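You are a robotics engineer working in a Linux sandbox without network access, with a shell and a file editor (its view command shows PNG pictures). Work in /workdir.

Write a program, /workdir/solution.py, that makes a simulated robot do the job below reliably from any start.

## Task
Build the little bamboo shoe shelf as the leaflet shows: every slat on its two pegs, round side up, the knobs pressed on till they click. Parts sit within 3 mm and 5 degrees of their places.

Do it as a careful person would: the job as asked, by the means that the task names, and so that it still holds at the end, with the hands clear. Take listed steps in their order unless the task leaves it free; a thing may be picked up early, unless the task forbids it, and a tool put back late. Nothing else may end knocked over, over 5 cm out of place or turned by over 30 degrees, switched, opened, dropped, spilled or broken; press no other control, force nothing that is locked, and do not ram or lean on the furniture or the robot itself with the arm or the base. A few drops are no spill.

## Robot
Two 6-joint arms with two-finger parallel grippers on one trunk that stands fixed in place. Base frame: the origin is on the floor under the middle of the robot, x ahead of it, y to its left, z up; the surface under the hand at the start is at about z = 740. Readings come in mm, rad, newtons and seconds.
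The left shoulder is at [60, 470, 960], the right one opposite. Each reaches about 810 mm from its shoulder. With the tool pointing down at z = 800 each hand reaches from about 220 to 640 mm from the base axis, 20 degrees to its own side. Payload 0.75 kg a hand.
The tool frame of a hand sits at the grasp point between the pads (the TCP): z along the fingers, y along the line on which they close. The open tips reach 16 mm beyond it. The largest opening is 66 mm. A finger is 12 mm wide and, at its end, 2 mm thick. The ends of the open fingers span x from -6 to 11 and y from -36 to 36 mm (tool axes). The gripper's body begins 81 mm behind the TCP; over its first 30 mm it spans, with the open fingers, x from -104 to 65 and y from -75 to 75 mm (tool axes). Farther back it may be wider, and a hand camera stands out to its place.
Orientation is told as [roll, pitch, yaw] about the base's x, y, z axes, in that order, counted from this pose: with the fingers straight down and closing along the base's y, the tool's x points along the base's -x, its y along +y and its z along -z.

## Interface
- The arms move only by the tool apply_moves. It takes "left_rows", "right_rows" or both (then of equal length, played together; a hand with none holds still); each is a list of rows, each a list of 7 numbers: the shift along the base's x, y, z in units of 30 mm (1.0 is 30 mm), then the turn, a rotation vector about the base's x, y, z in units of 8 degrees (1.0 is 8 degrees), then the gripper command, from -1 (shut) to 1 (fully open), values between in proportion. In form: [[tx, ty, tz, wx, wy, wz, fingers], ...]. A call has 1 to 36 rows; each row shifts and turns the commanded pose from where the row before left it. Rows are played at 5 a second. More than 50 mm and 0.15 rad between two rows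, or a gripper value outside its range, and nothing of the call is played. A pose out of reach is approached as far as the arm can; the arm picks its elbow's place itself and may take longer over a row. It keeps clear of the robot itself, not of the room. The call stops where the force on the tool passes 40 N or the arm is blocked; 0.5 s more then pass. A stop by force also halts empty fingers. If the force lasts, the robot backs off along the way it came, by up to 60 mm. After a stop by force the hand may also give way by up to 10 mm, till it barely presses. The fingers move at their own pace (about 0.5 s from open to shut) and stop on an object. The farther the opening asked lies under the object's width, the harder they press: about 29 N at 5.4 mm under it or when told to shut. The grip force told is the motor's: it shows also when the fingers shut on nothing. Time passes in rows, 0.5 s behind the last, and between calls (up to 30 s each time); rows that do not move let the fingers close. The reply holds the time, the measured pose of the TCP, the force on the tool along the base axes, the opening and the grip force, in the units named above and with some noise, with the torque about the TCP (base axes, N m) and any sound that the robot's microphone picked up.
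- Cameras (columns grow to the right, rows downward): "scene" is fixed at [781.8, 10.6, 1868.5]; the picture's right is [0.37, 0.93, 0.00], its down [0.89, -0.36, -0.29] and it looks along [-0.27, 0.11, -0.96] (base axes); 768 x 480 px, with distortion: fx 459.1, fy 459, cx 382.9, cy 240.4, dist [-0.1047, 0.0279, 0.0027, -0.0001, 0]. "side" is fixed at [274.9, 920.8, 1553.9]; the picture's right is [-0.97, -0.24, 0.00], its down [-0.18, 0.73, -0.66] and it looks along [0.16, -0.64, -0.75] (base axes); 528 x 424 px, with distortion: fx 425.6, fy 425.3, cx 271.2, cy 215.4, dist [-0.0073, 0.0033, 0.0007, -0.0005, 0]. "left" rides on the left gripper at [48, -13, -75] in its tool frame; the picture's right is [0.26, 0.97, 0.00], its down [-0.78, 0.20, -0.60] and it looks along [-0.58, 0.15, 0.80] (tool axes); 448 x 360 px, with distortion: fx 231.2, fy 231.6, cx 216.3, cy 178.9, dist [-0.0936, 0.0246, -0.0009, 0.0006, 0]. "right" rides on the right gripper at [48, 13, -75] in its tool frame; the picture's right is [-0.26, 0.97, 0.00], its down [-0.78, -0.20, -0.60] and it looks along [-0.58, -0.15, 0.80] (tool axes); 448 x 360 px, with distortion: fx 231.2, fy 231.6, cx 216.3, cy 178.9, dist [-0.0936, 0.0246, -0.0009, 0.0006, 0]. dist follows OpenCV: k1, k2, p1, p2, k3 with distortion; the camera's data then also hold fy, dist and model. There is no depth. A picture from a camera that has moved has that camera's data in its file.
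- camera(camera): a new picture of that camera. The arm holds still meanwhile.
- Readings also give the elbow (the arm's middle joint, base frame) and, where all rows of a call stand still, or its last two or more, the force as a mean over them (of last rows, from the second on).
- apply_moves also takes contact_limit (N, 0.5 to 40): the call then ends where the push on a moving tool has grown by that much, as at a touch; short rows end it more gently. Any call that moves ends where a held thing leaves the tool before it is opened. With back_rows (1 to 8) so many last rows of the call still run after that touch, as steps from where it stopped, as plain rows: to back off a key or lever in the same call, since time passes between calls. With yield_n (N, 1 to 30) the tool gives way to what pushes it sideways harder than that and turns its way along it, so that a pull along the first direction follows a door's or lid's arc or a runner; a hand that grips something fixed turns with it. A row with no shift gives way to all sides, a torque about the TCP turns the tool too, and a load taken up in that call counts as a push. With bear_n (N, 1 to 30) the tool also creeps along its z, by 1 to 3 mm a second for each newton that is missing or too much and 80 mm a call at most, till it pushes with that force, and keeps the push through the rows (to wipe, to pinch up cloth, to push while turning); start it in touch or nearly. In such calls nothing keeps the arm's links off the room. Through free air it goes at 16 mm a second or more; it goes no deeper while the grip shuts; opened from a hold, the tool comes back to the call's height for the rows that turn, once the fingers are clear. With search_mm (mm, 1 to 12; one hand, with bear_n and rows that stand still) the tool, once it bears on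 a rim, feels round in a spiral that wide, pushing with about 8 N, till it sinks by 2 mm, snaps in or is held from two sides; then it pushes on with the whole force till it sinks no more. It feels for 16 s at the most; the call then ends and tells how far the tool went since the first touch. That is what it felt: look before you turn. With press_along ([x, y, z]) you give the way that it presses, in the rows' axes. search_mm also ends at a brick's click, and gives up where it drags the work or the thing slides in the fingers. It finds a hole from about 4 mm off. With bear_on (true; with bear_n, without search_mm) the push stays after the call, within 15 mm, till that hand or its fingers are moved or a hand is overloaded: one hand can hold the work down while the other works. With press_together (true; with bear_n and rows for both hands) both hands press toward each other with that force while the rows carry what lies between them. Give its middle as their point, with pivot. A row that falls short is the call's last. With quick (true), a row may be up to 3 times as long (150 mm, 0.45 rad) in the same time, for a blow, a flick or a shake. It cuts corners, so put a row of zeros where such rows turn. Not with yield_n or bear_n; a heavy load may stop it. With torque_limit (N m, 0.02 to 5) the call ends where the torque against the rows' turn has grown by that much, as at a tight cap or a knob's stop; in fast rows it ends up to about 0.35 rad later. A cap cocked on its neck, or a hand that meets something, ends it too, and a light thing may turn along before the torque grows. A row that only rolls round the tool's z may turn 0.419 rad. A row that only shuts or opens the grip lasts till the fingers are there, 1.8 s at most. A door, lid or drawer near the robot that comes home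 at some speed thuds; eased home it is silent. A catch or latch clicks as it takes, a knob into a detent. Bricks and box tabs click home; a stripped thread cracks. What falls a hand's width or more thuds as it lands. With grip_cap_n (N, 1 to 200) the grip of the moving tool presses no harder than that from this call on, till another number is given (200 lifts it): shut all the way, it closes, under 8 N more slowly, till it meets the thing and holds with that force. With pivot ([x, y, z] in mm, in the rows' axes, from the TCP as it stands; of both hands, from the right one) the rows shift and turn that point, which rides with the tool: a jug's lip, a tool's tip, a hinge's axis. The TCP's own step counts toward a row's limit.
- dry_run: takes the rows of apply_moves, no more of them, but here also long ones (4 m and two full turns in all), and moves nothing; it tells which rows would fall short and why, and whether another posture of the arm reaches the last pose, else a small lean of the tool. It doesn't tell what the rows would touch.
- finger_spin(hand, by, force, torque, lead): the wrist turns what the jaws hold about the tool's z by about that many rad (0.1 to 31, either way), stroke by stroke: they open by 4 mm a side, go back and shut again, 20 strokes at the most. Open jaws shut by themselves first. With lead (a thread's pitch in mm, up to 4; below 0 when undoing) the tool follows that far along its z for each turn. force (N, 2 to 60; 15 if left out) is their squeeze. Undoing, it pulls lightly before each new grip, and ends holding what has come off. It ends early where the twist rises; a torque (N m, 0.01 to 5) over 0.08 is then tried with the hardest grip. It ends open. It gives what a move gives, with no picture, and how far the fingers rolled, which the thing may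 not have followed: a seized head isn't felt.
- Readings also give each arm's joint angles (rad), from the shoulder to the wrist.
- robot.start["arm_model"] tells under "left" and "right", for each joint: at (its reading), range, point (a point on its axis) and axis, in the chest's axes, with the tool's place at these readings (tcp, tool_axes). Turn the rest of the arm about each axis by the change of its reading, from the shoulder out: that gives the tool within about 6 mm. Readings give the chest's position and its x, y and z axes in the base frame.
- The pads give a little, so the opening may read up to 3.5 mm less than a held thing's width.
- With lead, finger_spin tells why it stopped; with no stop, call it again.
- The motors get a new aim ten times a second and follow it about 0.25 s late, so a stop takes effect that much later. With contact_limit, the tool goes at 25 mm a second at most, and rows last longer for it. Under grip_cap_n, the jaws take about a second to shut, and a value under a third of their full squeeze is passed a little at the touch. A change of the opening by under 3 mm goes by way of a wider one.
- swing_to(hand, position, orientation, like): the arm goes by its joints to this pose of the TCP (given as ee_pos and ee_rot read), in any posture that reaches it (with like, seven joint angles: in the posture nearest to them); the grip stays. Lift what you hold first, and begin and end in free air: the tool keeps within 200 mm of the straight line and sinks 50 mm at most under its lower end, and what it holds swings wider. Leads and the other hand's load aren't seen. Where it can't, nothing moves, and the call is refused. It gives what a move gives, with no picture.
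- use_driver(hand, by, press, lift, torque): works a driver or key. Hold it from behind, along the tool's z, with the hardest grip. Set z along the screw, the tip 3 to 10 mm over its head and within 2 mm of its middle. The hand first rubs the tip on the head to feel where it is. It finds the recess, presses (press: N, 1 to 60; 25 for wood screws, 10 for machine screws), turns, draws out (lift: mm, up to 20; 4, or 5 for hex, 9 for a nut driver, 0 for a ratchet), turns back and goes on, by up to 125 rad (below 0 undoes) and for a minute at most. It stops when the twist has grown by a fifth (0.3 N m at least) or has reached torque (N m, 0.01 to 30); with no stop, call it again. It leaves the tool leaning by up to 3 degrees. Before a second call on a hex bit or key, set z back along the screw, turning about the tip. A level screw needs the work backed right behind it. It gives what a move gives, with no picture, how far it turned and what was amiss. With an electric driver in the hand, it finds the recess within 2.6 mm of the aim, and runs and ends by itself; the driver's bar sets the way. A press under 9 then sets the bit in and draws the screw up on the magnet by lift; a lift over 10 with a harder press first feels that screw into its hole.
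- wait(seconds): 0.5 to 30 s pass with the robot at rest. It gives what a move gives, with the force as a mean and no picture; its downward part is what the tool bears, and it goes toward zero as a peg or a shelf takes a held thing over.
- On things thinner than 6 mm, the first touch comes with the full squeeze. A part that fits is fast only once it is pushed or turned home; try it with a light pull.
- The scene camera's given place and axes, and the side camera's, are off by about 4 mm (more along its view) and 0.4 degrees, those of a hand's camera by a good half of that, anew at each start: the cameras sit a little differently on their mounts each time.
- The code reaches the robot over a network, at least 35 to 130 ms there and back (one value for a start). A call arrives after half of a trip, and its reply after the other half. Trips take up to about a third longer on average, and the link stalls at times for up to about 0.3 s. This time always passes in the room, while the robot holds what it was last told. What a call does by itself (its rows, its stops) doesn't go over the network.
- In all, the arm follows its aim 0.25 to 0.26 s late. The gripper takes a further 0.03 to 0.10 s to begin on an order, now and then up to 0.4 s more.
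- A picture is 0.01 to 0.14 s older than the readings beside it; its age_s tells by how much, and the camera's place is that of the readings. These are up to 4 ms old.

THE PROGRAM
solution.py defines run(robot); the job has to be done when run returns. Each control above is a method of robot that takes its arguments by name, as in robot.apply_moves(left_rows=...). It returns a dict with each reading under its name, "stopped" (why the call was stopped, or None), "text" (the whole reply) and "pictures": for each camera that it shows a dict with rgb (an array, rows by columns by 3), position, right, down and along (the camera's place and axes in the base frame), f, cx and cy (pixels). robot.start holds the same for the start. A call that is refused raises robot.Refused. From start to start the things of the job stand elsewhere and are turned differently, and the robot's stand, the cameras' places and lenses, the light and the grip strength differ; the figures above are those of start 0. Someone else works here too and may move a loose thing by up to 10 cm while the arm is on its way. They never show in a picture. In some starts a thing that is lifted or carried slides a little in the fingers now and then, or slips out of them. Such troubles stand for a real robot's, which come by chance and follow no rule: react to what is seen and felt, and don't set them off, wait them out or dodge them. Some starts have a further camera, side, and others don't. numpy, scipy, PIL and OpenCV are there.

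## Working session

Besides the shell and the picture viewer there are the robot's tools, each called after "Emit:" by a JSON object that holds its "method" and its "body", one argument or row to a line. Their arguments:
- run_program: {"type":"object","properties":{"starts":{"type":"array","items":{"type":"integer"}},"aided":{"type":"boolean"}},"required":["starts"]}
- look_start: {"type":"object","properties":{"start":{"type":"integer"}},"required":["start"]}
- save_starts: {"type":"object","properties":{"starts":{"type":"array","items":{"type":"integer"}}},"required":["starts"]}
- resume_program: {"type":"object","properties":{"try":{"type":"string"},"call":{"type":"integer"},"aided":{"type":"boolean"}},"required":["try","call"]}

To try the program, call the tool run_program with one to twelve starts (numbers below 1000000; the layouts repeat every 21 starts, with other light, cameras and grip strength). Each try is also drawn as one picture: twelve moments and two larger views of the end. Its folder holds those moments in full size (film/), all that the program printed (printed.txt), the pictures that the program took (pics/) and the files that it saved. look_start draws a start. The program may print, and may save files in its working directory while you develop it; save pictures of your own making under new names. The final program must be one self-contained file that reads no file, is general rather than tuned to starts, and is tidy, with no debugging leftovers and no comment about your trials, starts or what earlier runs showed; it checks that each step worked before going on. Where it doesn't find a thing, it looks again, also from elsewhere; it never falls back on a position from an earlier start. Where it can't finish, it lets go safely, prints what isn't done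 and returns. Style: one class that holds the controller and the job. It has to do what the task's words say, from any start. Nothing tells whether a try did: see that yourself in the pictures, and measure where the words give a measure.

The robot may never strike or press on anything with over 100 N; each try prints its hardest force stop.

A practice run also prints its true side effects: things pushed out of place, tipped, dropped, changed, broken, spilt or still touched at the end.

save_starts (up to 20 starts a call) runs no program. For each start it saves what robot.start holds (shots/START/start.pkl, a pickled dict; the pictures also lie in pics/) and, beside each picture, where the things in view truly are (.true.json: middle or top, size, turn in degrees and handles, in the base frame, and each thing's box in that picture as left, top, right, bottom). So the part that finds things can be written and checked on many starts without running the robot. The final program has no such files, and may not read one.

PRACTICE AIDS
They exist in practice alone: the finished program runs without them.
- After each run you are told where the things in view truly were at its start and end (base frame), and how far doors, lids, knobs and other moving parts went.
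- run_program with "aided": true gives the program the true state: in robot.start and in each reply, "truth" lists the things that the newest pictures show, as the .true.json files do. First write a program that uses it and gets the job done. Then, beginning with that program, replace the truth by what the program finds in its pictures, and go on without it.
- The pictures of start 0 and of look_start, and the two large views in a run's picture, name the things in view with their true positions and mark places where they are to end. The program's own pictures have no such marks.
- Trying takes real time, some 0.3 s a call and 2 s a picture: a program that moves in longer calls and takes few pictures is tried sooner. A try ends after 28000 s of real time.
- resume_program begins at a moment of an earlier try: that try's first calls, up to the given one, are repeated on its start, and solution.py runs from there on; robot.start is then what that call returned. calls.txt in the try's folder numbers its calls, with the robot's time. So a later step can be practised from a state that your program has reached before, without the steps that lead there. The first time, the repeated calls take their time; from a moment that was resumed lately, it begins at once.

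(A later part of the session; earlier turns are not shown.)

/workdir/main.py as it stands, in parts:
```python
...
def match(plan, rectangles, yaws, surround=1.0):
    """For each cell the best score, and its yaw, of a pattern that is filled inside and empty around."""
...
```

Emit:
{"method": "run_program", "body": {
  "starts": [11,12,13,14,15,16,17,18,19,20,3,8]
}}

```text
start 11: the program ran to its end; ended at 1504 s after 597 calls; force stops 0; side effects: none; picture: runs/015_start11/film.png
truly, at the start (base frame, mm): shelf frame middle [424.0, 96.0, 763.0], turned -91.0 degrees; bamboo slat middle [605.0, 348.0, 744.0], turned 177.0 degrees; bamboo slat middle [374.0, -110.0, 744.0], turned -89.0 degrees; bamboo slat middle [383.0, 340.0, 744.0], turned -94.0 degrees; bamboo slat middle [379.0, -169.0, 744.0], turned -96.0 degrees; bamboo slat middle [330.0, 403.0, 744.0], turned -90.0 degrees; bamboo slat middle [378.0, -232.0, 744.0], turned -87.0 degrees; bamboo slat middle [363.0, 453.0, 744.0], turned -90.0 degrees; bamboo slat middle [363.0, -278.0, 744.0], turned -90.0 degrees; bamboo slat middle [340.0, 534.0, 744.0], turned -96.0 degrees; bamboo slat middle [362.0, -346.0, 744.0], turned 92.0 degrees; top rail middle [286.0, 121.0, 755.0], turned -89.0 degrees; top rail middle [568.0, 63.0, 755.0], turned -90.0 degrees; bamboo post middle [526.0, 483.0, 829.0], turned -90.0 degrees; bamboo post middle [525.0, 427.0, 829.0], turned -90.0 degrees; bamboo post middle [525.0, 371.0, 829.0], turned -90.0 degrees
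truly, at the end (base frame, mm): shelf frame middle [425.0, 96.0, 763.0], turned -91.0 degrees; bamboo slat middle [605.0, 348.0, 744.0], turned 177.0 degrees; bamboo slat middle [427.0, 197.0, 780.0], turned 89.0 degrees; bamboo slat middle [425.0, 97.0, 780.0], turned -91.0 degrees; bamboo slat middle [379.0, -169.0, 744.0], turned -96.0 degrees; bamboo slat middle [330.0, 403.0, 744.0], turned -90.0 degrees; bamboo slat middle [378.0, -232.0, 744.0], turned -87.0 degrees; bamboo slat middle [426.0, 146.0, 780.0], turned -90.0 degrees; bamboo slat middle [425.0, -3.0, 780.0], turned 89.0 degrees; bamboo slat middle [425.0, 46.0, 780.0], turned -91.0 degrees; bamboo slat middle [362.0, -346.0, 744.0], turned 92.0 degrees; top rail middle [357.0, 98.0, 901.0], turned -91.0 degrees; top rail middle [493.0, 95.0, 901.0], turned -91.0 degrees; bamboo post middle [359.0, 243.0, 840.0], turned -44.0 degrees; bamboo post middle [495.0, 240.0, 840.0], turned -90.0 degrees; bamboo post middle [356.0, -48.0, 840.0], turned -151.0 degrees
Setting down: the right arm stopped: stopped in row 16 (right hand): the force on the tool changed by as much as was asked; the commanded pose now lies on the row's line, as far along as the tool got
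seated [5, 4, 2, 1, 0] calls 597

start 12: the program ran to its end; ended at 950 s after 378 calls; force stops 0; side effects: none; picture: runs/015_start12/film.png
truly, at the start (base frame, mm): shelf frame middle [477.0, 133.0, 763.0], turned -90.0 degrees; bamboo slat middle [366.0, 332.0, 744.0], turned -86.0 degrees; bamboo slat middle [389.0, -75.0, 744.0], turned -91.0 degrees; bamboo slat middle [381.0, 394.0, 744.0], turned -93.0 degrees; bamboo slat middle [367.0, -129.0, 744.0], turned -93.0 degrees; bamboo slat middle [417.0, 444.0, 744.0], turned -88.0 degrees; bamboo slat middle [440.0, -185.0, 744.0], turned -93.0 degrees; bamboo slat middle [399.0, 505.0, 744.0], turned -86.0 degrees; bamboo slat middle [426.0, -236.0, 744.0], turned -95.0 degrees; bamboo slat middle [384.0, 586.0, 744.0], turned -84.0 degrees; bamboo slat middle [384.0, -300.0, 744.0], turned -80.0 degrees; top rail middle [347.0, 135.0, 755.0], turned -90.0 degrees; top rail middle [613.0, 130.0, 755.0], turned -91.0 degrees; bamboo post middle [596.0, 508.0, 829.0], turned -75.0 degrees; bamboo post middle [611.0, 454.0, 829.0], turned -75.0 degrees; bamboo post middle [626.0, 400.0, 829.0], turned -75.0 degrees
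truly, at the end (base frame, mm): shelf frame middle [478.0, 133.0, 763.0], turned -90.0 degrees; bamboo slat middle [478.0, 84.0, 780.0], turned -90.0 degrees; bamboo slat middle [389.0, -75.0, 744.0], turned -91.0 degrees; bamboo slat middle [479.0, 233.0, 780.0], turned -90.0 degrees; bamboo slat middle [367.0, -129.0, 744.0], turned -93.0 degrees; bamboo slat middle [478.0, 183.0, 780.0], turned -90.0 degrees; bamboo slat middle [440.0, -185.0, 744.0], turned -93.0 degrees; bamboo slat middle [478.0, 133.0, 780.0], turned -90.0 degrees; bamboo slat middle [426.0, -236.0, 744.0], turned -95.0 degrees; bamboo slat middle [478.0, 33.0, 780.0], turned -90.0 degrees; bamboo slat middle [384.0, -300.0, 744.0], turned -80.0 degrees; top rail middle [347.0, 135.0, 755.0], turned -90.0 degrees; top rail middle [613.0, 130.0, 755.0], turned -91.0 degrees; bamboo post middle [668.0, 530.0, 766.0], turned -63.0 degrees; bamboo post middle [547.0, 277.0, 840.0], turned -91.0 degrees; bamboo post middle [409.0, -12.0, 840.0], turned -151.0 degrees
Setting down: the left arm stopped: stopped in row 21 (left hand): the force on the tool changed by as much as was asked; the commanded pose now lies on the row's line, as far along as the tool got
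seated [5, 3, 0, 0, 0] calls 378

start 13: the program ran to its end; ended at 994 s after 390 calls; force stops 1, the hardest at 40 N; side effects: none; picture: runs/015_start13/film.png
truly, at the start (base frame, mm): shelf frame middle [499.0, 136.0, 763.0], turned -91.0 degrees; bamboo slat middle [403.0, 348.0, 744.0], turned -86.0 degrees; bamboo slat middle [417.0, -116.0, 744.0], turned -97.0 degrees; bamboo slat middle [404.0, 601.0, 744.0], turned 82.0 degrees; bamboo slat middle [541.0, -206.0, 744.0], turned 177.0 degrees; bamboo slat middle [409.0, 429.0, 744.0], turned -82.0 degrees; bamboo slat middle [425.0, -170.0, 744.0], turned -88.0 degrees; bamboo slat middle [395.0, 527.0, 744.0], turned -106.0 degrees; bamboo slat middle [415.0, -226.0, 744.0], turned -96.0 degrees; bamboo slat middle [628.0, 400.0, 744.0], turned 167.0 degrees; bamboo slat middle [403.0, -280.0, 744.0], turned -86.0 degrees; top rail middle [342.0, 150.0, 755.0], turned -90.0 degrees; top rail middle [658.0, 133.0, 755.0], turned -88.0 degrees; bamboo post middle [546.0, 529.0, 829.0], turned -89.0 degrees; bamboo post middle [547.0, 473.0, 829.0], turned -89.0 degrees; bamboo post middle [547.0, 417.0, 829.0], turned -89.0 degrees
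truly, at the end (base frame, mm): shelf frame middle [499.0, 136.0, 763.0], turned -91.0 degrees; bamboo slat middle [501.0, 235.0, 780.0], turned -91.0 degrees; bamboo slat middle [500.0, 85.0, 780.0], turned -90.0 degrees; bamboo slat middle [499.0, 135.0, 780.0], turned -91.0 degrees; bamboo slat middle [541.0, -206.0, 744.0], turned 177.0 degrees; bamboo slat middle [409.0, 429.0, 744.0], turned -82.0 degrees; bamboo slat middle [499.0, 36.0, 780.0], turned -91.0 degrees; bamboo slat middle [500.0, 186.0, 780.0], turned -91.0 degrees; bamboo slat middle [415.0, -226.0, 744.0], turned -96.0 degrees; bamboo slat middle [628.0, 400.0, 744.0], turned 167.0 degrees; bamboo slat middle [403.0, -280.0, 744.0], turned -86.0 degrees; top rail middle [567.0, 136.0, 901.0], turned 89.0 degrees; top rail middle [658.0, 133.0, 755.0], turned -88.0 degrees; bamboo post middle [433.0, 282.0, 840.0], turned -89.0 degrees; bamboo post middle [569.0, 281.0, 840.0], turned -61.0 degrees; bamboo post middle [431.0, -9.0, 840.0], turned -151.0 degrees
seated [5, 4, 1, 0, 0] calls 390

start 14: the program ran to its end; ended at 1291 s after 487 calls; force stops 0; side effects: none; picture: runs/015_start14/film.png
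truly, at the start (base frame, mm): shelf frame middle [440.0, 85.0, 763.0], turned -90.0 degrees; bamboo slat middle [363.0, 298.0, 744.0], turned -90.0 degrees; bamboo slat middle [361.0, -119.0, 744.0], turned -90.0 degrees; bamboo slat middle [364.0, 356.0, 744.0], turned -95.0 degrees; bamboo slat middle [373.0, -163.0, 744.0], turned 93.0 degrees; bamboo slat middle [378.0, 426.0, 744.0], turned 73.0 degrees; bamboo slat middle [420.0, -213.0, 744.0], turned -87.0 degrees; bamboo slat middle [601.0, 397.0, 744.0], turned -3.0 degrees; bamboo slat middle [386.0, -272.0, 744.0], turned -89.0 degrees; bamboo slat middle [329.0, 530.0, 744.0], turned -111.0 degrees; bamboo slat middle [439.0, -338.0, 744.0], turned -76.0 degrees; top rail middle [297.0, 79.0, 755.0], turned -92.0 degrees; top rail middle [595.0, 67.0, 755.0], turned -86.0 degrees; bamboo post middle [528.0, 468.0, 829.0], turned -94.0 degrees; bamboo post middle [524.0, 412.0, 829.0], turned -94.0 degrees; bamboo post middle [520.0, 356.0, 829.0], turned -94.0 degrees
truly, at the end (base frame, mm): shelf frame middle [440.0, 85.0, 763.0], turned -90.0 degrees; bamboo slat middle [439.0, 85.0, 780.0], turned -90.0 degrees; bamboo slat middle [361.0, -119.0, 744.0], turned -90.0 degrees; bamboo slat middle [441.0, 184.0, 780.0], turned -90.0 degrees; bamboo slat middle [440.0, -15.0, 780.0], turned -90.0 degrees; bamboo slat middle [441.0, 134.0, 780.0], turned 90.0 degrees; bamboo slat middle [420.0, -213.0, 744.0], turned -87.0 degrees; bamboo slat middle [601.0, 397.0, 744.0], turned -3.0 degrees; bamboo slat middle [386.0, -272.0, 744.0], turned -89.0 degrees; bamboo slat middle [439.0, 35.0, 780.0], turned 90.0 degrees; bamboo slat middle [439.0, -338.0, 744.0], turned -76.0 degrees; top rail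 middle [508.0, 84.0, 901.0], turned 90.0 degrees; top rail middle [373.0, 86.0, 901.0], turned -90.0 degrees; bamboo post middle [373.0, 230.0, 840.0], turned -90.0 degrees; bamboo post middle [508.0, 229.0, 840.0], turned -91.0 degrees; bamboo post middle [373.0, -60.0, 840.0], turned -153.0 degrees
Setting down: the right arm stopped: stopped in row 16 (right hand): the force on the tool changed by as much as was asked; the commanded pose now lies on the row's line, as far along as the tool got
seated [5, 4, 2, 0, 0] calls 487

start 15: the program ran to its end; ended at 1188 s after 436 calls; force stops 0; side effects: br knob0 is still touched; picture: runs/015_start15/film.png
truly, at the start (base frame, mm): shelf frame middle [477.0, -61.0, 763.0], turned -89.0 degrees; bamboo slat middle [417.0, 131.0, 744.0], turned -89.0 degrees; bamboo slat middle [396.0, -277.0, 744.0], turned -94.0 degrees; bamboo slat middle [435.0, 188.0, 744.0], turned 98.0 degrees; bamboo slat middle [412.0, -322.0, 744.0], turned -90.0 degrees; bamboo slat middle [372.0, 246.0, 744.0], turned -91.0 degrees; bamboo slat middle [411.0, -376.0, 744.0], turned -94.0 degrees; bamboo slat middle [370.0, 290.0, 744.0], turned -93.0 degrees; bamboo slat middle [435.0, -427.0, 744.0], turned -88.0 degrees; bamboo slat middle [393.0, 367.0, 744.0], turned -106.0 degrees; bamboo slat middle [440.0, -493.0, 744.0], turned -77.0 degrees; top rail middle [347.0, -65.0, 755.0], turned -90.0 degrees; top rail middle [640.0, -140.0, 755.0], turned -91.0 degrees; bamboo post middle [649.0, 347.0, 829.0], turned -90.0 degrees; bamboo post middle [649.0, 291.0, 829.0], turned -90.0 degrees; bamboo post middle [650.0, 235.0, 829.0], turned -90.0 degrees
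truly, at the end (base frame, mm): shelf frame middle [479.0, -61.0, 763.0], turned -88.0 degrees; bamboo slat middle [477.0, 39.0, 780.0], turned 92.0 degrees; bamboo slat middle [478.0, -11.0, 780.0], turned 92.0 degrees; bamboo slat middle [435.0, 188.0, 744.0], turned 98.0 degrees; bamboo slat middle [481.0, -161.0, 780.0], turned -88.0 degrees; bamboo slat middle [372.0, 246.0, 744.0], turned -91.0 degrees; bamboo slat middle [411.0, -376.0, 744.0], turned -94.0 degrees; bamboo slat middle [370.0, 290.0, 744.0], turned -93.0 degrees; bamboo slat middle [479.0, -61.0, 780.0], turned -89.0 degrees; bamboo slat middle [393.0, 367.0, 744.0], turned -106.0 degrees; bamboo slat middle [481.0, -111.0, 780.0], turned -89.0 degrees; top rail middle [411.0, -62.0, 901.0], turned 91.0 degrees; top rail middle [547.0, -58.0, 901.0], turned -89.0 degrees; bamboo post middle [407.0, 82.0, 840.0], turned -92.0 degrees; bamboo post middle [544.0, 86.0, 840.0], turned -134.0 degrees; bamboo post middle [415.0, -208.0, 840.0], turned -163.0 degrees
Setting down: the right arm stopped: stopped in row 21 (right hand): the force on the tool changed by as much as was asked; the commanded pose now lies on the row's line, as far along as the tool got
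seated [5, 4, 2, 0, 0] calls 436

start 16: the program ran to its end; ended at 1448 s after 572 calls; force stops 2, the hardest at 40 N; side effects: br knob3 is still touched; picture: runs/015_start16/film.png
truly, at the start (base frame, mm): shelf frame middle [443.0, 132.0, 763.0], turned -93.0 degrees; bamboo slat middle [353.0, 347.0, 744.0], turned -93.0 degrees; bamboo slat middle [361.0, -69.0, 744.0], turned -90.0 degrees; bamboo slat middle [372.0, 409.0, 744.0], turned -88.0 degrees; bamboo slat middle [370.0, -147.0, 744.0], turned -90.0 degrees; bamboo slat middle [363.0, 482.0, 744.0], turned 112.0 degrees; bamboo slat middle [604.0, -127.0, 744.0], turned 84.0 degrees; bamboo slat middle [604.0, 447.0, 744.0], turned 6.0 degrees; bamboo slat middle [393.0, -194.0, 744.0], turned -95.0 degrees; bamboo slat middle [362.0, 593.0, 744.0], turned -97.0 degrees; bamboo slat middle [329.0, -268.0, 744.0], turned -91.0 degrees; top rail middle [284.0, 142.0, 755.0], turned -85.0 degrees; top rail middle [618.0, 126.0, 755.0], turned -89.0 degrees; bamboo post middle [532.0, 526.0, 829.0], turned -96.0 degrees; bamboo post middle [526.0, 471.0, 829.0], turned -96.0 degrees; bamboo post middle [520.0, 415.0, 829.0], turned -96.0 degrees
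truly, at the end (base frame, mm): shelf frame middle [457.0, 134.0, 763.0], turned -89.0 degrees; bamboo slat middle [353.0, 347.0, 744.0], turned -93.0 degrees; bamboo slat middle [456.0, 134.0, 780.0], turned -88.0 degrees; bamboo slat middle [372.0, 409.0, 744.0], turned -88.0 degrees; bamboo slat middle [454.0, 233.0, 780.0], turned -89.0 degrees; bamboo slat middle [363.0, 482.0, 744.0], turned 112.0 degrees; bamboo slat middle [604.0, -127.0, 744.0], turned 84.0 degrees; bamboo slat middle [455.0, 183.0, 780.0], turned -89.0 degrees; bamboo slat middle [353.0, -288.0, 744.0], turned -165.0 degrees; bamboo slat middle [458.0, 84.0, 780.0], turned 91.0 degrees; bamboo slat middle [460.0, 34.0, 780.0], turned 91.0 degrees; top rail middle [407.0, 128.0, 905.0], turned -86.0 degrees; top rail middle [525.0, 135.0, 901.0], turned -89.0 degrees; bamboo post middle [392.0, 274.0, 841.0], turned -75.0 degrees; bamboo post middle [521.0, 280.0, 840.0], turned -88.0 degrees; bamboo post middle [406.0, -15.0, 847.0], turned -175.0 degrees
seated [5, 4, 2, 0, 0] calls 572

start 17: the program ran to its end; ended at 1305 s after 504 calls; force stops 1, the hardest at 40 N; side effects: br knob2 on the floor; picture: runs/015_start17/film.png
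truly, at the start (base frame, mm): shelf frame middle [435.0, 87.0, 763.0], turned -89.0 degrees; bamboo slat middle [357.0, 287.0, 744.0], turned -92.0 degrees; bamboo slat middle [360.0, -131.0, 744.0], turned -90.0 degrees; bamboo slat middle [336.0, 336.0, 744.0], turned -95.0 degrees; bamboo slat middle [372.0, -178.0, 744.0], turned -87.0 degrees; bamboo slat middle [384.0, 396.0, 744.0], turned -93.0 degrees; bamboo slat middle [368.0, -227.0, 744.0], turned -91.0 degrees; bamboo slat middle [403.0, 472.0, 744.0], turned -94.0 degrees; bamboo slat middle [566.0, -385.0, 744.0], turned 16.0 degrees; bamboo slat middle [365.0, 543.0, 744.0], turned 95.0 degrees; bamboo slat middle [390.0, -336.0, 744.0], turned -91.0 degrees; top rail middle [267.0, 78.0, 755.0], turned -88.0 degrees; top rail middle [598.0, 105.0, 755.0], turned -87.0 degrees; bamboo post middle [564.0, 492.0, 829.0], turned -80.0 degrees; bamboo post middle [574.0, 437.0, 829.0], turned -80.0 degrees; bamboo post middle [583.0, 382.0, 829.0], turned -80.0 degrees
truly, at the end (base frame, mm): shelf frame middle [420.0, 46.0, 763.0], turned -86.0 degrees; bamboo slat middle [421.0, 46.0, 780.0], turned -86.0 degrees; bamboo slat middle [359.0, -133.0, 744.0], turned -91.0 degrees; bamboo slat middle [414.0, 146.0, 780.0], turned -86.0 degrees; bamboo slat middle [372.0, -178.0, 744.0], turned -87.0 degrees; bamboo slat middle [384.0, 396.0, 744.0], turned -93.0 degrees; bamboo slat middle [368.0, -227.0, 744.0], turned -91.0 degrees; bamboo slat middle [417.0, 95.0, 780.0], turned -86.0 degrees; bamboo slat middle [424.0, -4.0, 780.0], turned 94.0 degrees; bamboo slat middle [365.0, 543.0, 744.0], turned 95.0 degrees; bamboo slat middle [428.0, -54.0, 780.0], turned 94.0 degrees; top rail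 middle [343.0, -226.0, 763.0], turned 134.0 degrees; top rail middle [489.0, 51.0, 901.0], turned -86.0 degrees; bamboo post middle [444.0, 123.0, 778.0], turned -98.0 degrees; bamboo post middle [478.0, 195.0, 840.0], turned -88.0 degrees; bamboo post middle [284.0, -77.0, 758.0], turned 111.0 degrees
seated [5, 4, 2, 0, 0] calls 504

start 18: the program ran to its end; ended at 1477 s after 565 calls; force stops 2, the hardest at 40 N; side effects: br knob2 is still touched; picture: runs/015_start18/film.png
truly, at the start (base frame, mm): shelf frame middle [440.0, 135.0, 763.0], turned -90.0 degrees; bamboo slat middle [383.0, 338.0, 744.0], turned -82.0 degrees; bamboo slat middle [325.0, -66.0, 744.0], turned -92.0 degrees; bamboo slat middle [339.0, 400.0, 744.0], turned -97.0 degrees; bamboo slat middle [363.0, -108.0, 744.0], turned -90.0 degrees; bamboo slat middle [320.0, 487.0, 744.0], turned 106.0 degrees; bamboo slat middle [415.0, -163.0, 744.0], turned -95.0 degrees; bamboo slat middle [604.0, 468.0, 744.0], turned 14.0 degrees; bamboo slat middle [445.0, -238.0, 744.0], turned -93.0 degrees; bamboo slat middle [332.0, 570.0, 744.0], turned -89.0 degrees; bamboo slat middle [475.0, -298.0, 744.0], turned -88.0 degrees; top rail middle [288.0, 134.0, 755.0], turned -88.0 degrees; top rail middle [583.0, 135.0, 755.0], turned -90.0 degrees; bamboo post middle [520.0, 524.0, 829.0], turned -90.0 degrees; bamboo post middle [520.0, 468.0, 829.0], turned -90.0 degrees; bamboo post middle [520.0, 412.0, 829.0], turned -90.0 degrees
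truly, at the end (base frame, mm): shelf frame middle [441.0, 137.0, 763.0], turned -90.0 degrees; bamboo slat middle [383.0, 338.0, 744.0], turned -82.0 degrees; bamboo slat middle [441.0, 87.0, 780.0], turned -90.0 degrees; bamboo slat middle [441.0, 237.0, 780.0], turned -90.0 degrees; bamboo slat middle [442.0, 36.0, 780.0], turned -90.0 degrees; bamboo slat middle [441.0, 186.0, 780.0], turned 91.0 degrees; bamboo slat middle [415.0, -163.0, 744.0], turned -95.0 degrees; bamboo slat middle [604.0, 468.0, 744.0], turned 14.0 degrees; bamboo slat middle [445.0, -238.0, 744.0], turned -93.0 degrees; bamboo slat middle [441.0, 136.0, 780.0], turned -90.0 degrees; bamboo slat middle [475.0, -298.0, 744.0], turned -88.0 degrees; top rail middle [510.0, 138.0, 901.0], turned -90.0 degrees; top rail middle [373.0, 137.0, 901.0], turned -89.0 degrees; bamboo post middle [372.0, 281.0, 840.0], turned -87.0 degrees; bamboo post middle [508.0, 282.0, 840.0], turned -90.0 degrees; bamboo post middle [374.0, -8.0, 840.0], turned -145.0 degrees
seated [5, 4, 2, 0, 0] calls 565

start 19: the program ran to its end; ended at 994 s after 371 calls; force stops 0; side effects: none; picture: runs/015_start19/film.png
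truly, at the start (base frame, mm): shelf frame middle [451.0, 43.0, 763.0], turned -92.0 degrees; bamboo slat middle [374.0, 235.0, 744.0], turned -90.0 degrees; bamboo slat middle [326.0, -158.0, 744.0], turned 95.0 degrees; bamboo slat middle [319.0, 287.0, 744.0], turned -95.0 degrees; bamboo slat middle [591.0, -254.0, 744.0], turned 24.0 degrees; bamboo slat middle [357.0, 347.0, 744.0], turned -92.0 degrees; bamboo slat middle [328.0, -248.0, 744.0], turned 114.0 degrees; bamboo slat middle [406.0, 405.0, 744.0], turned -88.0 degrees; bamboo slat middle [414.0, -334.0, 744.0], turned -93.0 degrees; bamboo slat middle [328.0, 479.0, 744.0], turned -88.0 degrees; bamboo slat middle [382.0, -388.0, 744.0], turned -96.0 degrees; top rail middle [295.0, 45.0, 755.0], turned -82.0 degrees; top rail middle [584.0, 27.0, 755.0], turned -89.0 degrees; bamboo post middle [570.0, 422.0, 829.0], turned -99.0 degrees; bamboo post middle [562.0, 366.0, 829.0], turned -99.0 degrees; bamboo post middle [553.0, 311.0, 829.0], turned -99.0 degrees
truly, at the end (base frame, mm): shelf frame middle [451.0, 42.0, 763.0], turned -92.0 degrees; bamboo slat middle [452.0, 92.0, 780.0], turned -92.0 degrees; bamboo slat middle [326.0, -158.0, 744.0], turned 95.0 degrees; bamboo slat middle [319.0, 287.0, 744.0], turned -95.0 degrees; bamboo slat middle [591.0, -254.0, 744.0], turned 24.0 degrees; bamboo slat middle [357.0, 347.0, 744.0], turned -92.0 degrees; bamboo slat middle [328.0, -248.0, 744.0], turned 114.0 degrees; bamboo slat middle [454.0, 142.0, 780.0], turned -91.0 degrees; bamboo slat middle [448.0, -57.0, 780.0], turned -91.0 degrees; bamboo slat middle [452.0, 43.0, 780.0], turned 89.0 degrees; bamboo slat middle [450.0, -7.0, 780.0], turned 88.0 degrees; top rail middle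 [295.0, 45.0, 755.0], turned -82.0 degrees; top rail middle [453.0, 38.0, 800.0], turned -91.0 degrees; bamboo post middle [660.0, 476.0, 752.0], turned -99.0 degrees; bamboo post middle [523.0, 185.0, 840.0], turned -95.0 degrees; bamboo post middle [380.0, -101.0, 840.0], turned 149.0 degrees
Setting down: the right arm stopped: stopped in row 16 (right hand): the force on the tool changed by as much as was asked; the commanded pose now lies on the row's line, as far along as the tool got
Setting down: the left arm stopped: stopped in row 20 (left hand): the force on the tool changed by as much as was asked; the commanded pose now lies on the row's line, as far along as the tool got
seated [5, 3, 0, 0, 0] calls 371

start 20: the program ran to its end; ended at 1193 s after 459 calls; force stops 0; side effects: br knob1 is still touched; picture: runs/015_start20/film.png
truly, at the start (base frame, mm): shelf frame middle [430.0, -19.0, 763.0], turned -92.0 degrees; bamboo slat middle [367.0, 188.0, 744.0], turned -92.0 degrees; bamboo slat middle [358.0, -217.0, 744.0], turned -88.0 degrees; bamboo slat middle [339.0, 235.0, 744.0], turned -87.0 degrees; bamboo slat middle [364.0, -274.0, 744.0], turned -88.0 degrees; bamboo slat middle [351.0, 305.0, 744.0], turned -89.0 degrees; bamboo slat middle [568.0, -351.0, 744.0], turned -171.0 degrees; bamboo slat middle [354.0, 362.0, 744.0], turned -90.0 degrees; bamboo slat middle [339.0, -364.0, 744.0], turned -70.0 degrees; bamboo slat middle [339.0, 413.0, 744.0], turned -92.0 degrees; bamboo slat middle [371.0, -455.0, 744.0], turned -90.0 degrees; top rail middle [277.0, -6.0, 755.0], turned -85.0 degrees; top rail middle [570.0, -23.0, 755.0], turned -89.0 degrees; bamboo post middle [515.0, 388.0, 829.0],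 turned -82.0 degrees; bamboo post middle [523.0, 333.0, 829.0], turned -82.0 degrees; bamboo post middle [531.0, 278.0, 829.0], turned -82.0 degrees
truly, at the end (base frame, mm): shelf frame middle [430.0, -22.0, 763.0], turned -92.0 degrees; bamboo slat middle [433.0, 77.0, 780.0], turned -92.0 degrees; bamboo slat middle [358.0, -217.0, 744.0], turned -88.0 degrees; bamboo slat middle [339.0, 235.0, 744.0], turned -87.0 degrees; bamboo slat middle [364.0, -274.0, 744.0], turned -88.0 degrees; bamboo slat middle [427.0, -72.0, 780.0], turned 88.0 degrees; bamboo slat middle [568.0, -351.0, 744.0], turned -171.0 degrees; bamboo slat middle [354.0, 362.0, 744.0], turned -90.0 degrees; bamboo slat middle [429.0, -22.0, 780.0], turned -91.0 degrees; bamboo slat middle [430.0, 28.0, 780.0], turned -91.0 degrees; bamboo slat middle [427.0, -122.0, 780.0], turned -92.0 degrees; top rail middle [497.0, -23.0, 901.0], turned -92.0 degrees; top rail middle [361.0, -20.0, 901.0], turned 89.0 degrees; bamboo post middle [366.0, 125.0, 840.0], turned -92.0 degrees; bamboo post middle [502.0, 121.0, 840.0], turned -137.0 degrees; bamboo post middle [357.0, -164.0, 840.0], turned -164.0 degrees
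seated [5, 4, 2, 0, 0] calls 459

start 3: the program ran to its end; ended at 1300 s after 470 calls; force stops 0; side effects: none; picture: runs/015_start3/film.png
truly, at the start (base frame, mm): shelf frame middle [458.0, 24.0, 763.0], turned -90.0 degrees; bamboo slat middle [343.0, 229.0, 744.0], turned -85.0 degrees; bamboo slat middle [329.0, -175.0, 744.0], turned -88.0 degrees; bamboo slat middle [359.0, 280.0, 744.0], turned -86.0 degrees; bamboo slat middle [376.0, -231.0, 744.0], turned -85.0 degrees; bamboo slat middle [357.0, 347.0, 744.0], turned -92.0 degrees; bamboo slat middle [381.0, -399.0, 744.0], turned 96.0 degrees; bamboo slat middle [362.0, 407.0, 744.0], turned -91.0 degrees; bamboo slat middle [324.0, -313.0, 744.0], turned -94.0 degrees; bamboo slat middle [372.0, 495.0, 744.0], turned -99.0 degrees; bamboo slat middle [585.0, -451.0, 744.0], turned 11.0 degrees; top rail middle [281.0, 29.0, 755.0], turned -95.0 degrees; top rail middle [583.0, 35.0, 755.0], turned -90.0 degrees; bamboo post middle [528.0, 424.0, 829.0], turned -99.0 degrees; bamboo post middle [518.0, 368.0, 829.0], turned -99.0 degrees; bamboo post middle [509.0, 313.0, 829.0], turned -99.0 degrees
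truly, at the end (base frame, mm): shelf frame middle [458.0, 24.0, 763.0], turned -90.0 degrees; bamboo slat middle [343.0, 229.0, 744.0], turned -85.0 degrees; bamboo slat middle [459.0, -25.0, 780.0], turned -90.0 degrees; bamboo slat middle [359.0, 280.0, 744.0], turned -86.0 degrees; bamboo slat middle [376.0, -231.0, 744.0], turned -85.0 degrees; bamboo slat middle [459.0, 73.0, 780.0], turned -90.0 degrees; bamboo slat middle [381.0, -399.0, 744.0], turned 96.0 degrees; bamboo slat middle [459.0, 23.0, 780.0], turned 90.0 degrees; bamboo slat middle [324.0, -313.0, 744.0], turned -94.0 degrees; bamboo slat middle [459.0, 123.0, 780.0], turned -90.0 degrees; bamboo slat middle [458.0, -76.0, 780.0], turned 90.0 degrees; top rail middle [521.0, 10.0, 869.0], turned -93.0 degrees; top rail middle [583.0, 35.0, 755.0], turned -90.0 degrees; bamboo post middle [390.0, 168.0, 840.0], turned -90.0 degrees; bamboo post middle [527.0, 159.0, 841.0], turned -142.0 degrees; bamboo post middle [390.0, -122.0, 840.0], turned 166.0 degrees
seated [5, 4, 0, 0, 0] calls 470

start 8: the program ran to its end; ended at 1166 s after 439 calls; force stops 0; side effects: none; picture: runs/015_start8/film.png
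truly, at the start (base frame, mm): shelf frame middle [431.0, 72.0, 763.0], turned -89.0 degrees; bamboo slat middle [354.0, 291.0, 744.0], turned -84.0 degrees; bamboo slat middle [361.0, -119.0, 744.0], turned -90.0 degrees; bamboo slat middle [385.0, 344.0, 744.0], turned -92.0 degrees; bamboo slat middle [341.0, -172.0, 744.0], turned -91.0 degrees; bamboo slat middle [362.0, 393.0, 744.0], turned -87.0 degrees; bamboo slat middle [330.0, -258.0, 744.0], turned -94.0 degrees; bamboo slat middle [357.0, 448.0, 744.0], turned -90.0 degrees; bamboo slat middle [506.0, -356.0, 744.0], turned -4.0 degrees; bamboo slat middle [332.0, 507.0, 744.0], turned 86.0 degrees; bamboo slat middle [348.0, -330.0, 744.0], turned -78.0 degrees; top rail middle [275.0, 77.0, 755.0], turned -95.0 degrees; top rail middle [583.0, 85.0, 755.0], turned -90.0 degrees; bamboo post middle [578.0, 460.0, 829.0], turned -107.0 degrees; bamboo post middle [562.0, 407.0, 829.0], turned -107.0 degrees; bamboo post middle [546.0, 353.0, 829.0], turned -107.0 degrees
truly, at the end (base frame, mm): shelf frame middle [431.0, 72.0, 763.0], turned -89.0 degrees; bamboo slat middle [354.0, 291.0, 744.0], turned -84.0 degrees; bamboo slat middle [361.0, -119.0, 744.0], turned -90.0 degrees; bamboo slat middle [431.0, 72.0, 780.0], turned -89.0 degrees; bamboo slat middle [433.0, 21.0, 780.0], turned -89.0 degrees; bamboo slat middle [362.0, 393.0, 744.0], turned -87.0 degrees; bamboo slat middle [330.0, -258.0, 744.0], turned -94.0 degrees; bamboo slat middle [429.0, 172.0, 780.0], turned -88.0 degrees; bamboo slat middle [506.0, -356.0, 744.0], turned -4.0 degrees; bamboo slat middle [431.0, 123.0, 780.0], turned 91.0 degrees; bamboo slat middle [433.0, -27.0, 780.0], turned -89.0 degrees; top rail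 middle [499.0, 74.0, 901.0], turned 92.0 degrees; top rail middle [432.0, 76.0, 800.0], turned -87.0 degrees; bamboo post middle [359.0, 215.0, 840.0], turned -87.0 degrees; bamboo post middle [495.0, 219.0, 840.0], turned -88.0 degrees; bamboo post middle [366.0, -75.0, 840.0], turned -149.0 degrees
seated [5, 4, 1, 0, 0] calls 439
```

```bash
cd /workdir; for s in 3 8 11 12 13 14 15 16 17 18 19 20; do echo "== $s $(tail -1 runs/015_start$s/dev.txt)"; grep -h 'TROUBLE\|Error' runs/015_start$s/dev.txt | cut -c9-75 | sed 's/the \(left\|right\) arm stopped: stopped in/STOP/' | tr '\n' '|'; echo; done
```

```text
== 3 real 2179 cpu 255 seated [5, 4, 0, 0, 0]
313 the held rail can't be made out|322 the held rail can't be made out|336 a rail isn't where it was|353 the left arm stopped: left hand out of reach, approached as far|387 the held rail can't be made out|394 the held rail can't be made out|428 the held rail can't be made out|435 the held rail can't be made out|468 a rail isn't where it was|
== 8 real 2120 cpu 304 seated [5, 4, 1, 0, 0]
164 the held rail can't be made out|171 the held rail can't be made out|178 the held rail can't be made out|192 a rail isn't where it was|298 the held post can't be made out|303 the held post can't be made out|426 no rail can be brought to its place|434 a rail isn't where it was|439 no rail can be brought to its place|
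== 11 real 2952 cpu 351 seated [5, 4, 2, 1, 0]
197 a slat won't go into its place|238 a slat hasn't gone home|380 the held post can't be made out|385 the held post can't be made out|535 the held knob can't be made out|542 the held knob can't be made out|552 the right arm stopped: right hand out of reach, approached as f|559 the held knob can't be made out|595 a knob isn't where it was|
== 12 real 1642 cpu 184 seated [5, 3, 0, 0, 0]
60 STOP row 14 (left hand): the held th|260 the held post can't be made out|274 the held post can't be made out|350 the held post can't be made out|355 the held post can't be made out|364 a post isn't where it was|368 no post can be brought to its place|371 a post isn't where it was|377 a post isn't where it was|
== 13 real 1861 cpu 284 seated [5, 4, 1, 0, 0]
122 STOP row 7 (left hand): the force o|236 the held post can't be made out|241 the held post can't be made out|351 a rail has slipped out|382 no rail can be brought to its place|387 no rail can be brought to its place|388 no rail can be brought to its place|389 no rail can be brought to its place|390 no rail can be brought to its place|
== 14 real 2462 cpu 287 seated [5, 4, 2, 0, 0]
265 the held post can't be made out|281 the held post can't be made out|409 the held knob can't be made out|416 the held knob can't be made out|422 the right arm stopped: right hand out of reach, approached as f|429 the held knob can't be made out|471 the right arm stopped: right hand out of reach, approached as f|478 the held knob can't be made out|485 the held knob can't be made out|
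== 15 real 2010 cpu 233 seated [5, 4, 2, 0, 0]
195 the held post can't be made out|200 the held post can't be made out|205 the held post can't be made out|303 a rail isn't where it was|320 the held rail can't be made out|327 the held rail can't be made out|334 the held rail can't be made out|423 the held knob can't be made out|434 the held knob can't be made out|
== 16 real 3015 cpu 311 seated [5, 4, 2, 0, 0]
262 the held post can't be made out|363 a knob hasn't gone home|396 a knob hasn't gone home|479 STOP row 11 (right hand): the forc|501 STOP row 4 (right hand): the force|536 a knob isn't where it was|553 the held knob can't be made out|560 the held knob can't be made out|570 the right arm stopped: right hand out of reach, approached as f|
== 17 real 2386 cpu 312 seated [5, 4, 2, 0, 0]
263 the held post can't be made out|270 the held post can't be made out|396 the held knob can't be made out|423 a knob isn't where it was|455 a knob isn't where it was|485 STOP row 1 (right hand): the force|491 the held knob can't be made out|497 the held knob can't be made out|502 the held knob can't be made out|
== 18 real 2790 cpu 354 seated [5, 4, 2, 0, 0]
218 the held knob can't be made out|318 the held post can't be made out|331 the held post can't be made out|387 a post hasn't gone home|502 a knob hasn't gone home|545 STOP row 11 (right hand): the forc|549 the knob sits badly in the fingers|550 the knob sits badly in the fingers|563 STOP row 11 (right hand): the forc|
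== 19 real 1752 cpu 218 seated [5, 3, 0, 0, 0]
185 the right arm stopped: right hand out of reach, approached as f|191 the right arm stopped: right hand out of reach, approached as f|197 the right arm stopped: right hand out of reach, approached as f|203 the right arm stopped: right hand out of reach, approached as f|309 the held post can't be made out|314 the held post can't be made out|357 the held post can't be made out|364 the held post can't be made out|371 no post can be brought to its place|
== 20 real 2052 cpu 238 seated [5, 4, 2, 0, 0]
120 a slat hasn't gone home|368 the held knob can't be made out|387 a knob isn't where it was|408 the held knob can't be made out|415 the held knob can't be made out|421 the held knob can't be made out|428 the held knob can't be made out|451 the held knob can't be made out|457 the held knob can't be made out|
```

```bash
cd /workdir; cat > sm.py <<'E'
import sys,re
for r in sys.argv[1:]:
    out=[];
    for l in open(f'runs/{r}/dev.txt'):
        if l.startswith('PICK'):
            m=re.match(r'PICK c(\d+) (\w+) at \[(.*?)\] (\w)\w+ cost (\S+) tcp \S+ \S+ \S+ tilt (\S+) skew (\S+) lean (\S+)',l); out.append(f'\n c{m[1]} {m[2]} {m[4]} t{m[6]}'+(f' sk{m[7]}' if m[7]!='0' else '')+(f' ln{m[8]}' if m[8]!='0' else ''))
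        elif l.startswith('PUT'): out.append(' >'+re.match(r'PUT c\d+ \w+ (.*?\])',l)[1].replace('frame','').replace('table','T')+' ')
        elif 'SEAT' in l: out.append('.')
        elif l.startswith('TROUBLE'): out.append(' !'+l.split()[1]+' '+' '.join(l.split()[2:])[:28])
    t=''.join(out).split('\n')[1:]
    print('==',r,'|'.join(x for x in t if not ('slat' in x and x.endswith(' .'))))
E
python3 sm.py 015_start{3,8,11,12,13,14,15,16,17,18,19,20}
```

```text
== 015_start3  c124 slat35 l t-12 >[0 0 36] ..| c162 post25 l t-56 >[68 -145 18] ....| c222 post26 l t-46 >[-68 -145 18] .| c247 post27 l t10 >[68 145 18] .| c268 post28 l t0 >[-68 145 18] .| c294 rail29 l t40 >[68 0 143]  !313 the held rail can't be made  >[68 0 143]  !322 the held rail can't be made  >T[280 -5 -10] | c334 rail29 l t-36 !336 a rail isn't where it was| c341 rail29 l t-24 >[68 0 143]  !353 the left arm stopped: left h| c361 rail29 l t-36 >T[270 -50 -5] | c378 rail29 l t33 !387 the held rail can't be made  >T[280 -5 -10]  !394 the held rail can't be made  >[68 0 143] . !428 the held rail can't be made  >T[290 -50 -15]  !435 the held rail can't be made | c443 rail29 r t-36 >[68 0 143] . !468 a rail isn't where it was
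== 015_start8  c153 rail30 l t33 >T[423 83 2]  !164 the held rail can't be made  >T[423 83 2]  !171 the held rail can't be made  >T[423 83 2]  !178 the held rail can't be made  >T[423 83 2]  !192 a rail isn't where it was| c196 post25 l t-46 >[68 -145 18] .| c219 post26 l t24 >[-68 -145 18] .| c243 post27 l t0 >[68 145 18] ..| c285 post28 l t0 >[-68 145 18]  !298 the held post can't be made  >[-68 145 18]  !303 the held post can't be made  >holder[0 -84 7] ........| c374 post28 l t10 >[-68 145 18] .| c398 rail29 l t-24 >[68 0 143] . !426 no rail can be brought to it| c431 rail30 l t0 !434 a rail isn't where it was !439 no rail can be brought to it
== 015_start11  c119 slat35 l t33 sk-20 >[0 100 36] ........ !197 a slat won't go into its pla >[0 100 36] ... !238 a slat hasn't gone home| c268 rail29 l t-36 >T[431 98 -1] | c287 post25 l t-46 >[68 -145 18] .| c315 post26 l t19 >[-68 -145 18] .| c343 post27 l t0 >[68 145 18] .| c368 post28 l t0 >[-68 145 18]  !380 the held post can't be made  >[-68 145 18]  !385 the held post can't be made  >holder[0 -84 7] .| c402 post28 l t10 >[-68 145 18] .| c429 rail29 l t-12 >[68 0 143] .| c455 rail30 l t0 >[-68 0 143] .| c482 knob41 r t-24 >[-68 -145 163] ......| c525 knob42 r t32 >[68 -145 163]  !535 the held knob can't be made  >[68 -145 163]  !542 the held knob can't be made  >T[271 -50 0]  !552 the right arm stopped: right >[68 -145 163]  !559 the held knob can't be made | c567 knob43 r t-24 >[68 -145 163] ..... !595 a knob isn't where it was
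== 015_start12  c50 slat32 l t0 >[0 50 36]  !60 the left arm stopped: stoppe| c166 post25 l t-46 >[68 -145 18] .| c193 post26 l t19 >[-68 -145 18] .| c223 post27 l t10 >[68 145 18] .| c248 post28 l t10 >[-68 145 18]  !260 the held post can't be made  >[-68 145 18]  !274 the held post can't be made  >holder[0 28 7] ..... !350 the held post can't be made  >[-68 145 18]  !355 the held post can't be made | c362 post28 l t12 !364 a post isn't where it was !368 no post can be brought to it| c369 post28 l t19 !371 a post isn't where it was| c375 post28 l t0 !377 a post isn't where it was
== 015_start13  c120 slat31 l t24 !122 the left arm stopped: stoppe| c152 post25 l t-46 >[68 -145 18] .| c177 post26 l t19 >[-68 -145 18] .| c200 post27 l t0 >[68 145 18] .| c224 post28 l t0 >[-68 145 18]  !236 the held post can't be made  >[-68 145 18]  !241 the held post can't be made  >holder[0 -84 7] ........| c312 post28 l t19 >[-68 145 18] .| c341 rail30 l t-24 !351 a rail has slipped out| c356 rail30 l t-24 >[68 0 143] . !382 no rail can be brought to it !387 no rail can be brought to it !388 no rail can be brought to it !389 no rail can be brought to it !390 no rail can be brought to it
== 015_start14  c141 rail30 l t-36 >T[374 430 -25] | c161 post25 l t-46 >[68 -145 18] ...| c199 post26 l t19 >[-68 -145 18] .| c220 post27 l t0 >[68 145 18] .| c243 post28 l t0 >[-68 145 18]  !265 the held post can't be made  >[-68 145 18]  !281 the held post can't be made  >holder[0 -84 7] ...| c313 post28 l t0 >[-68 145 18] .| c337 rail29 l t-24 >[68 0 143] .| c368 rail30 l t0 >[-68 0 143] .| c396 knob41 r t32 >[-68 -145 163]  !409 the held knob can't be made  >[-68 -145 163]  !416 the held knob can't be made  >T[254 -5 0]  !422 the right arm stopped: right >[-68 -145 163]  !429 the held knob can't be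 made | c437 knob42 r t0 >[-68 -145 163] ..... !471 the right arm stopped: right >[-68 -145 163]  !478 the held knob can't be made  >[-68 -145 163]  !485 the held knob can't be made 
== 015_start15  c24 slat37 l t12 >[0 100 36] ..| c156 post25 l t-46 >[-68 145 18] .| c181 post25 r t-46 >[68 -145 18]  !195 the held post can't be made  >[68 -145 18]  !200 the held post can't be made  >[-68 -145 18]  !205 the held post can't be made  >[68 -145 18] .| c223 post26 l t-66 >[-68 -145 18] .| c249 post27 l t24 >[68 145 18] .| c272 post28 l t19 >[-68 145 18] .| c298 rail30 r t40 !303 a rail isn't where it was| c308 rail30 r t40 >[68 0 143]  !320 the held rail can't be made  >T[327 25 10]  !327 the held rail can't be made  >[68 0 143]  !334 the held rail can't be made | c342 rail30 r t12 >[-68 0 143] .| c370 rail29 r t-36 ln12 >[68 0 143] ..| c407 knob41 r t0 >[-68 -145 163]  !423 the held knob can't be made  >[-68 -145 163]  !434 the held knob can't be made 
== 015_start16  c24 slat31 r t24 >[0 -100 36] ..| c78 slat35 l t24 >[0 0 36] ...| c161 post25 l t-46 >[68 -145 18] .| c187 post26 l t10 >[-68 -145 18] ..| c227 post27 l t0 >[68 145 18] .| c248 post28 l t0 >[-68 145 18]  !262 the held post can't be made  >[-68 145 18] .| c279 rail29 l t24 ln12 >[68 0 143] .| c304 rail30 l t0 >[-68 0 143] .| c335 knob41 r t-24 >[-68 -145 163] ..... !363 a knob hasn't gone home| c368 knob41 r t-12 >[-68 -145 163] ..... !396 a knob hasn't gone home| c401 knob41 r t-12 >[-68 -145 163] ...... !479 the right arm stopped: stopp >[-68 -145 163] . !501 the right arm stopped: stopp| c509 knob43 r t-12 >[-68 -145 163] ..... !536 a knob isn't where it was| c541 knob44 r t-12 >[-68 -145 163]  !553 the held knob can't be made  >[-68 -145 163]  !560 the held knob can't be made  >T[266 55 0]  !570 the right arm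 stopped: right
== 015_start17  c48 slat32 r t24 >[0 -50 36] ..| c157 rail30 l t33 >T[433 84 1] | c175 post25 l t-46 >[68 -145 18] .| c196 post26 l t19 >[-68 -145 18] .| c221 post27 l t0 >[68 145 18] .| c247 post28 l t0 >[-68 145 18]  !263 the held post can't be made  >[-68 145 18]  !270 the held post can't be made  >holder[0 28 7] .| c294 post28 l t0 >[-68 145 18] ..| c327 rail30 l t-24 >[68 0 143] .| c351 rail29 l t0 >[-68 0 143] .| c378 knob41 r t0 >[-68 -145 163]  !396 the held knob can't be made  >[-68 -145 163] ..... !423 a knob isn't where it was| c428 knob42 r t-12 >[-68 -145 163] ..... !455 a knob isn't where it was| c460 knob44 r t-36 >[-68 -145 163] ..... !485 the right arm stopped: stopp >[68 -145 163]  !491 the held knob can't be made  >T[570 -290 0]  !497 the held knob can't be made  >[-68 -145 163]  !502 the held knob can't be made 
== 015_start18  c50 slat35 l t12 >[0 -50 36] .....| c183 rail29 l t-24 >T[349 475 -40] | c204 knob43 l t44 >T[349 385 0]  !218 the held knob can't be made  >T[349 385 0] | c228 post25 l t-46 >[68 -145 18] .| c254 post26 l t10 >[-68 -145 18] .| c283 post27 l t0 >[68 145 18] .| c307 post28 l t0 >[-68 145 18]  !318 the held post can't be made  >[-68 145 18] . !331 the held post can't be made  >holder[0 -84 7] ...| c366 post28 l t10 >[-68 145 18] . !387 a post hasn't gone home| c391 post28 l t12 >[-68 145 18] .| c416 rail30 l t-12 >[68 0 143] .| c445 rail29 l t0 >[-68 0 143] .| c474 knob42 r t-12 >[-68 -145 163] ..... !502 a knob hasn't gone home| c507 knob44 r t-12 >[-68 -145 163] . !545 the right arm stopped: stopp !549 the knob sits badly in the f !550 the knob sits badly in the f >[-68 -145 163]  !563 the right arm stopped: stopp
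== 015_start19  c116 slat36 l t-12 >[0 0 36] ..| c149 rail29 l t33 ln6 >T[452 38 -1] | c170 knob41 r t-42 >T[246 -20 0]  !185 the right arm stopped: right >T[246 -20 0]  !191 the right arm stopped: right >T[246 -20 0]  !197 the right arm stopped: right >T[246 -20 0]  !203 the right arm stopped: right| c212 post25 l t-56 >[68 -145 18] .| c239 post26 l t-46 >[-68 -145 18] .| c265 post27 l t10 >[68 145 18] .| c291 post28 l t0 >[-68 145 18]  !309 the held post can't be made  >[-68 145 18]  !314 the held post can't be made  >holder[0 -28 7] ... !357 the held post can't be made  >[-68 145 18]  !364 the held post can't be made  !371 no post can be brought to it
== 015_start20  c89 slat35 l t12 >[0 0 36] .. !120 a slat hasn't gone home| c182 rail30 r t40 >T[529 -455 5] | c201 post25 l t-56 >[68 -145 18] .| c230 post26 l t-46 >[-68 -145 18] .| c255 post27 l t10 >[68 145 18] .| c277 post28 l t0 >[-68 145 18] .| c300 rail29 r t-24 >[68 0 143] .| c323 rail30 r t0 >[-68 0 143] .| c352 knob41 r t-12 >[-68 -145 163]  !368 the held knob can't be made  >[-68 -145 163] ..... !387 a knob isn't where it was| c391 knob42 r t0 >[-68 -145 163]  !408 the held knob can't be made  >[-68 -145 163]  !415 the held knob can't be made  >[68 -145 163]  !421 the held knob can't be made  >[68 -145 163]  !428 the held knob can't be made | c435 knob43 r t-12 >[-68 -145 163]  !451 the held knob can't be made  >[-68 -145 163]  !457 the held knob can't be made 
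```

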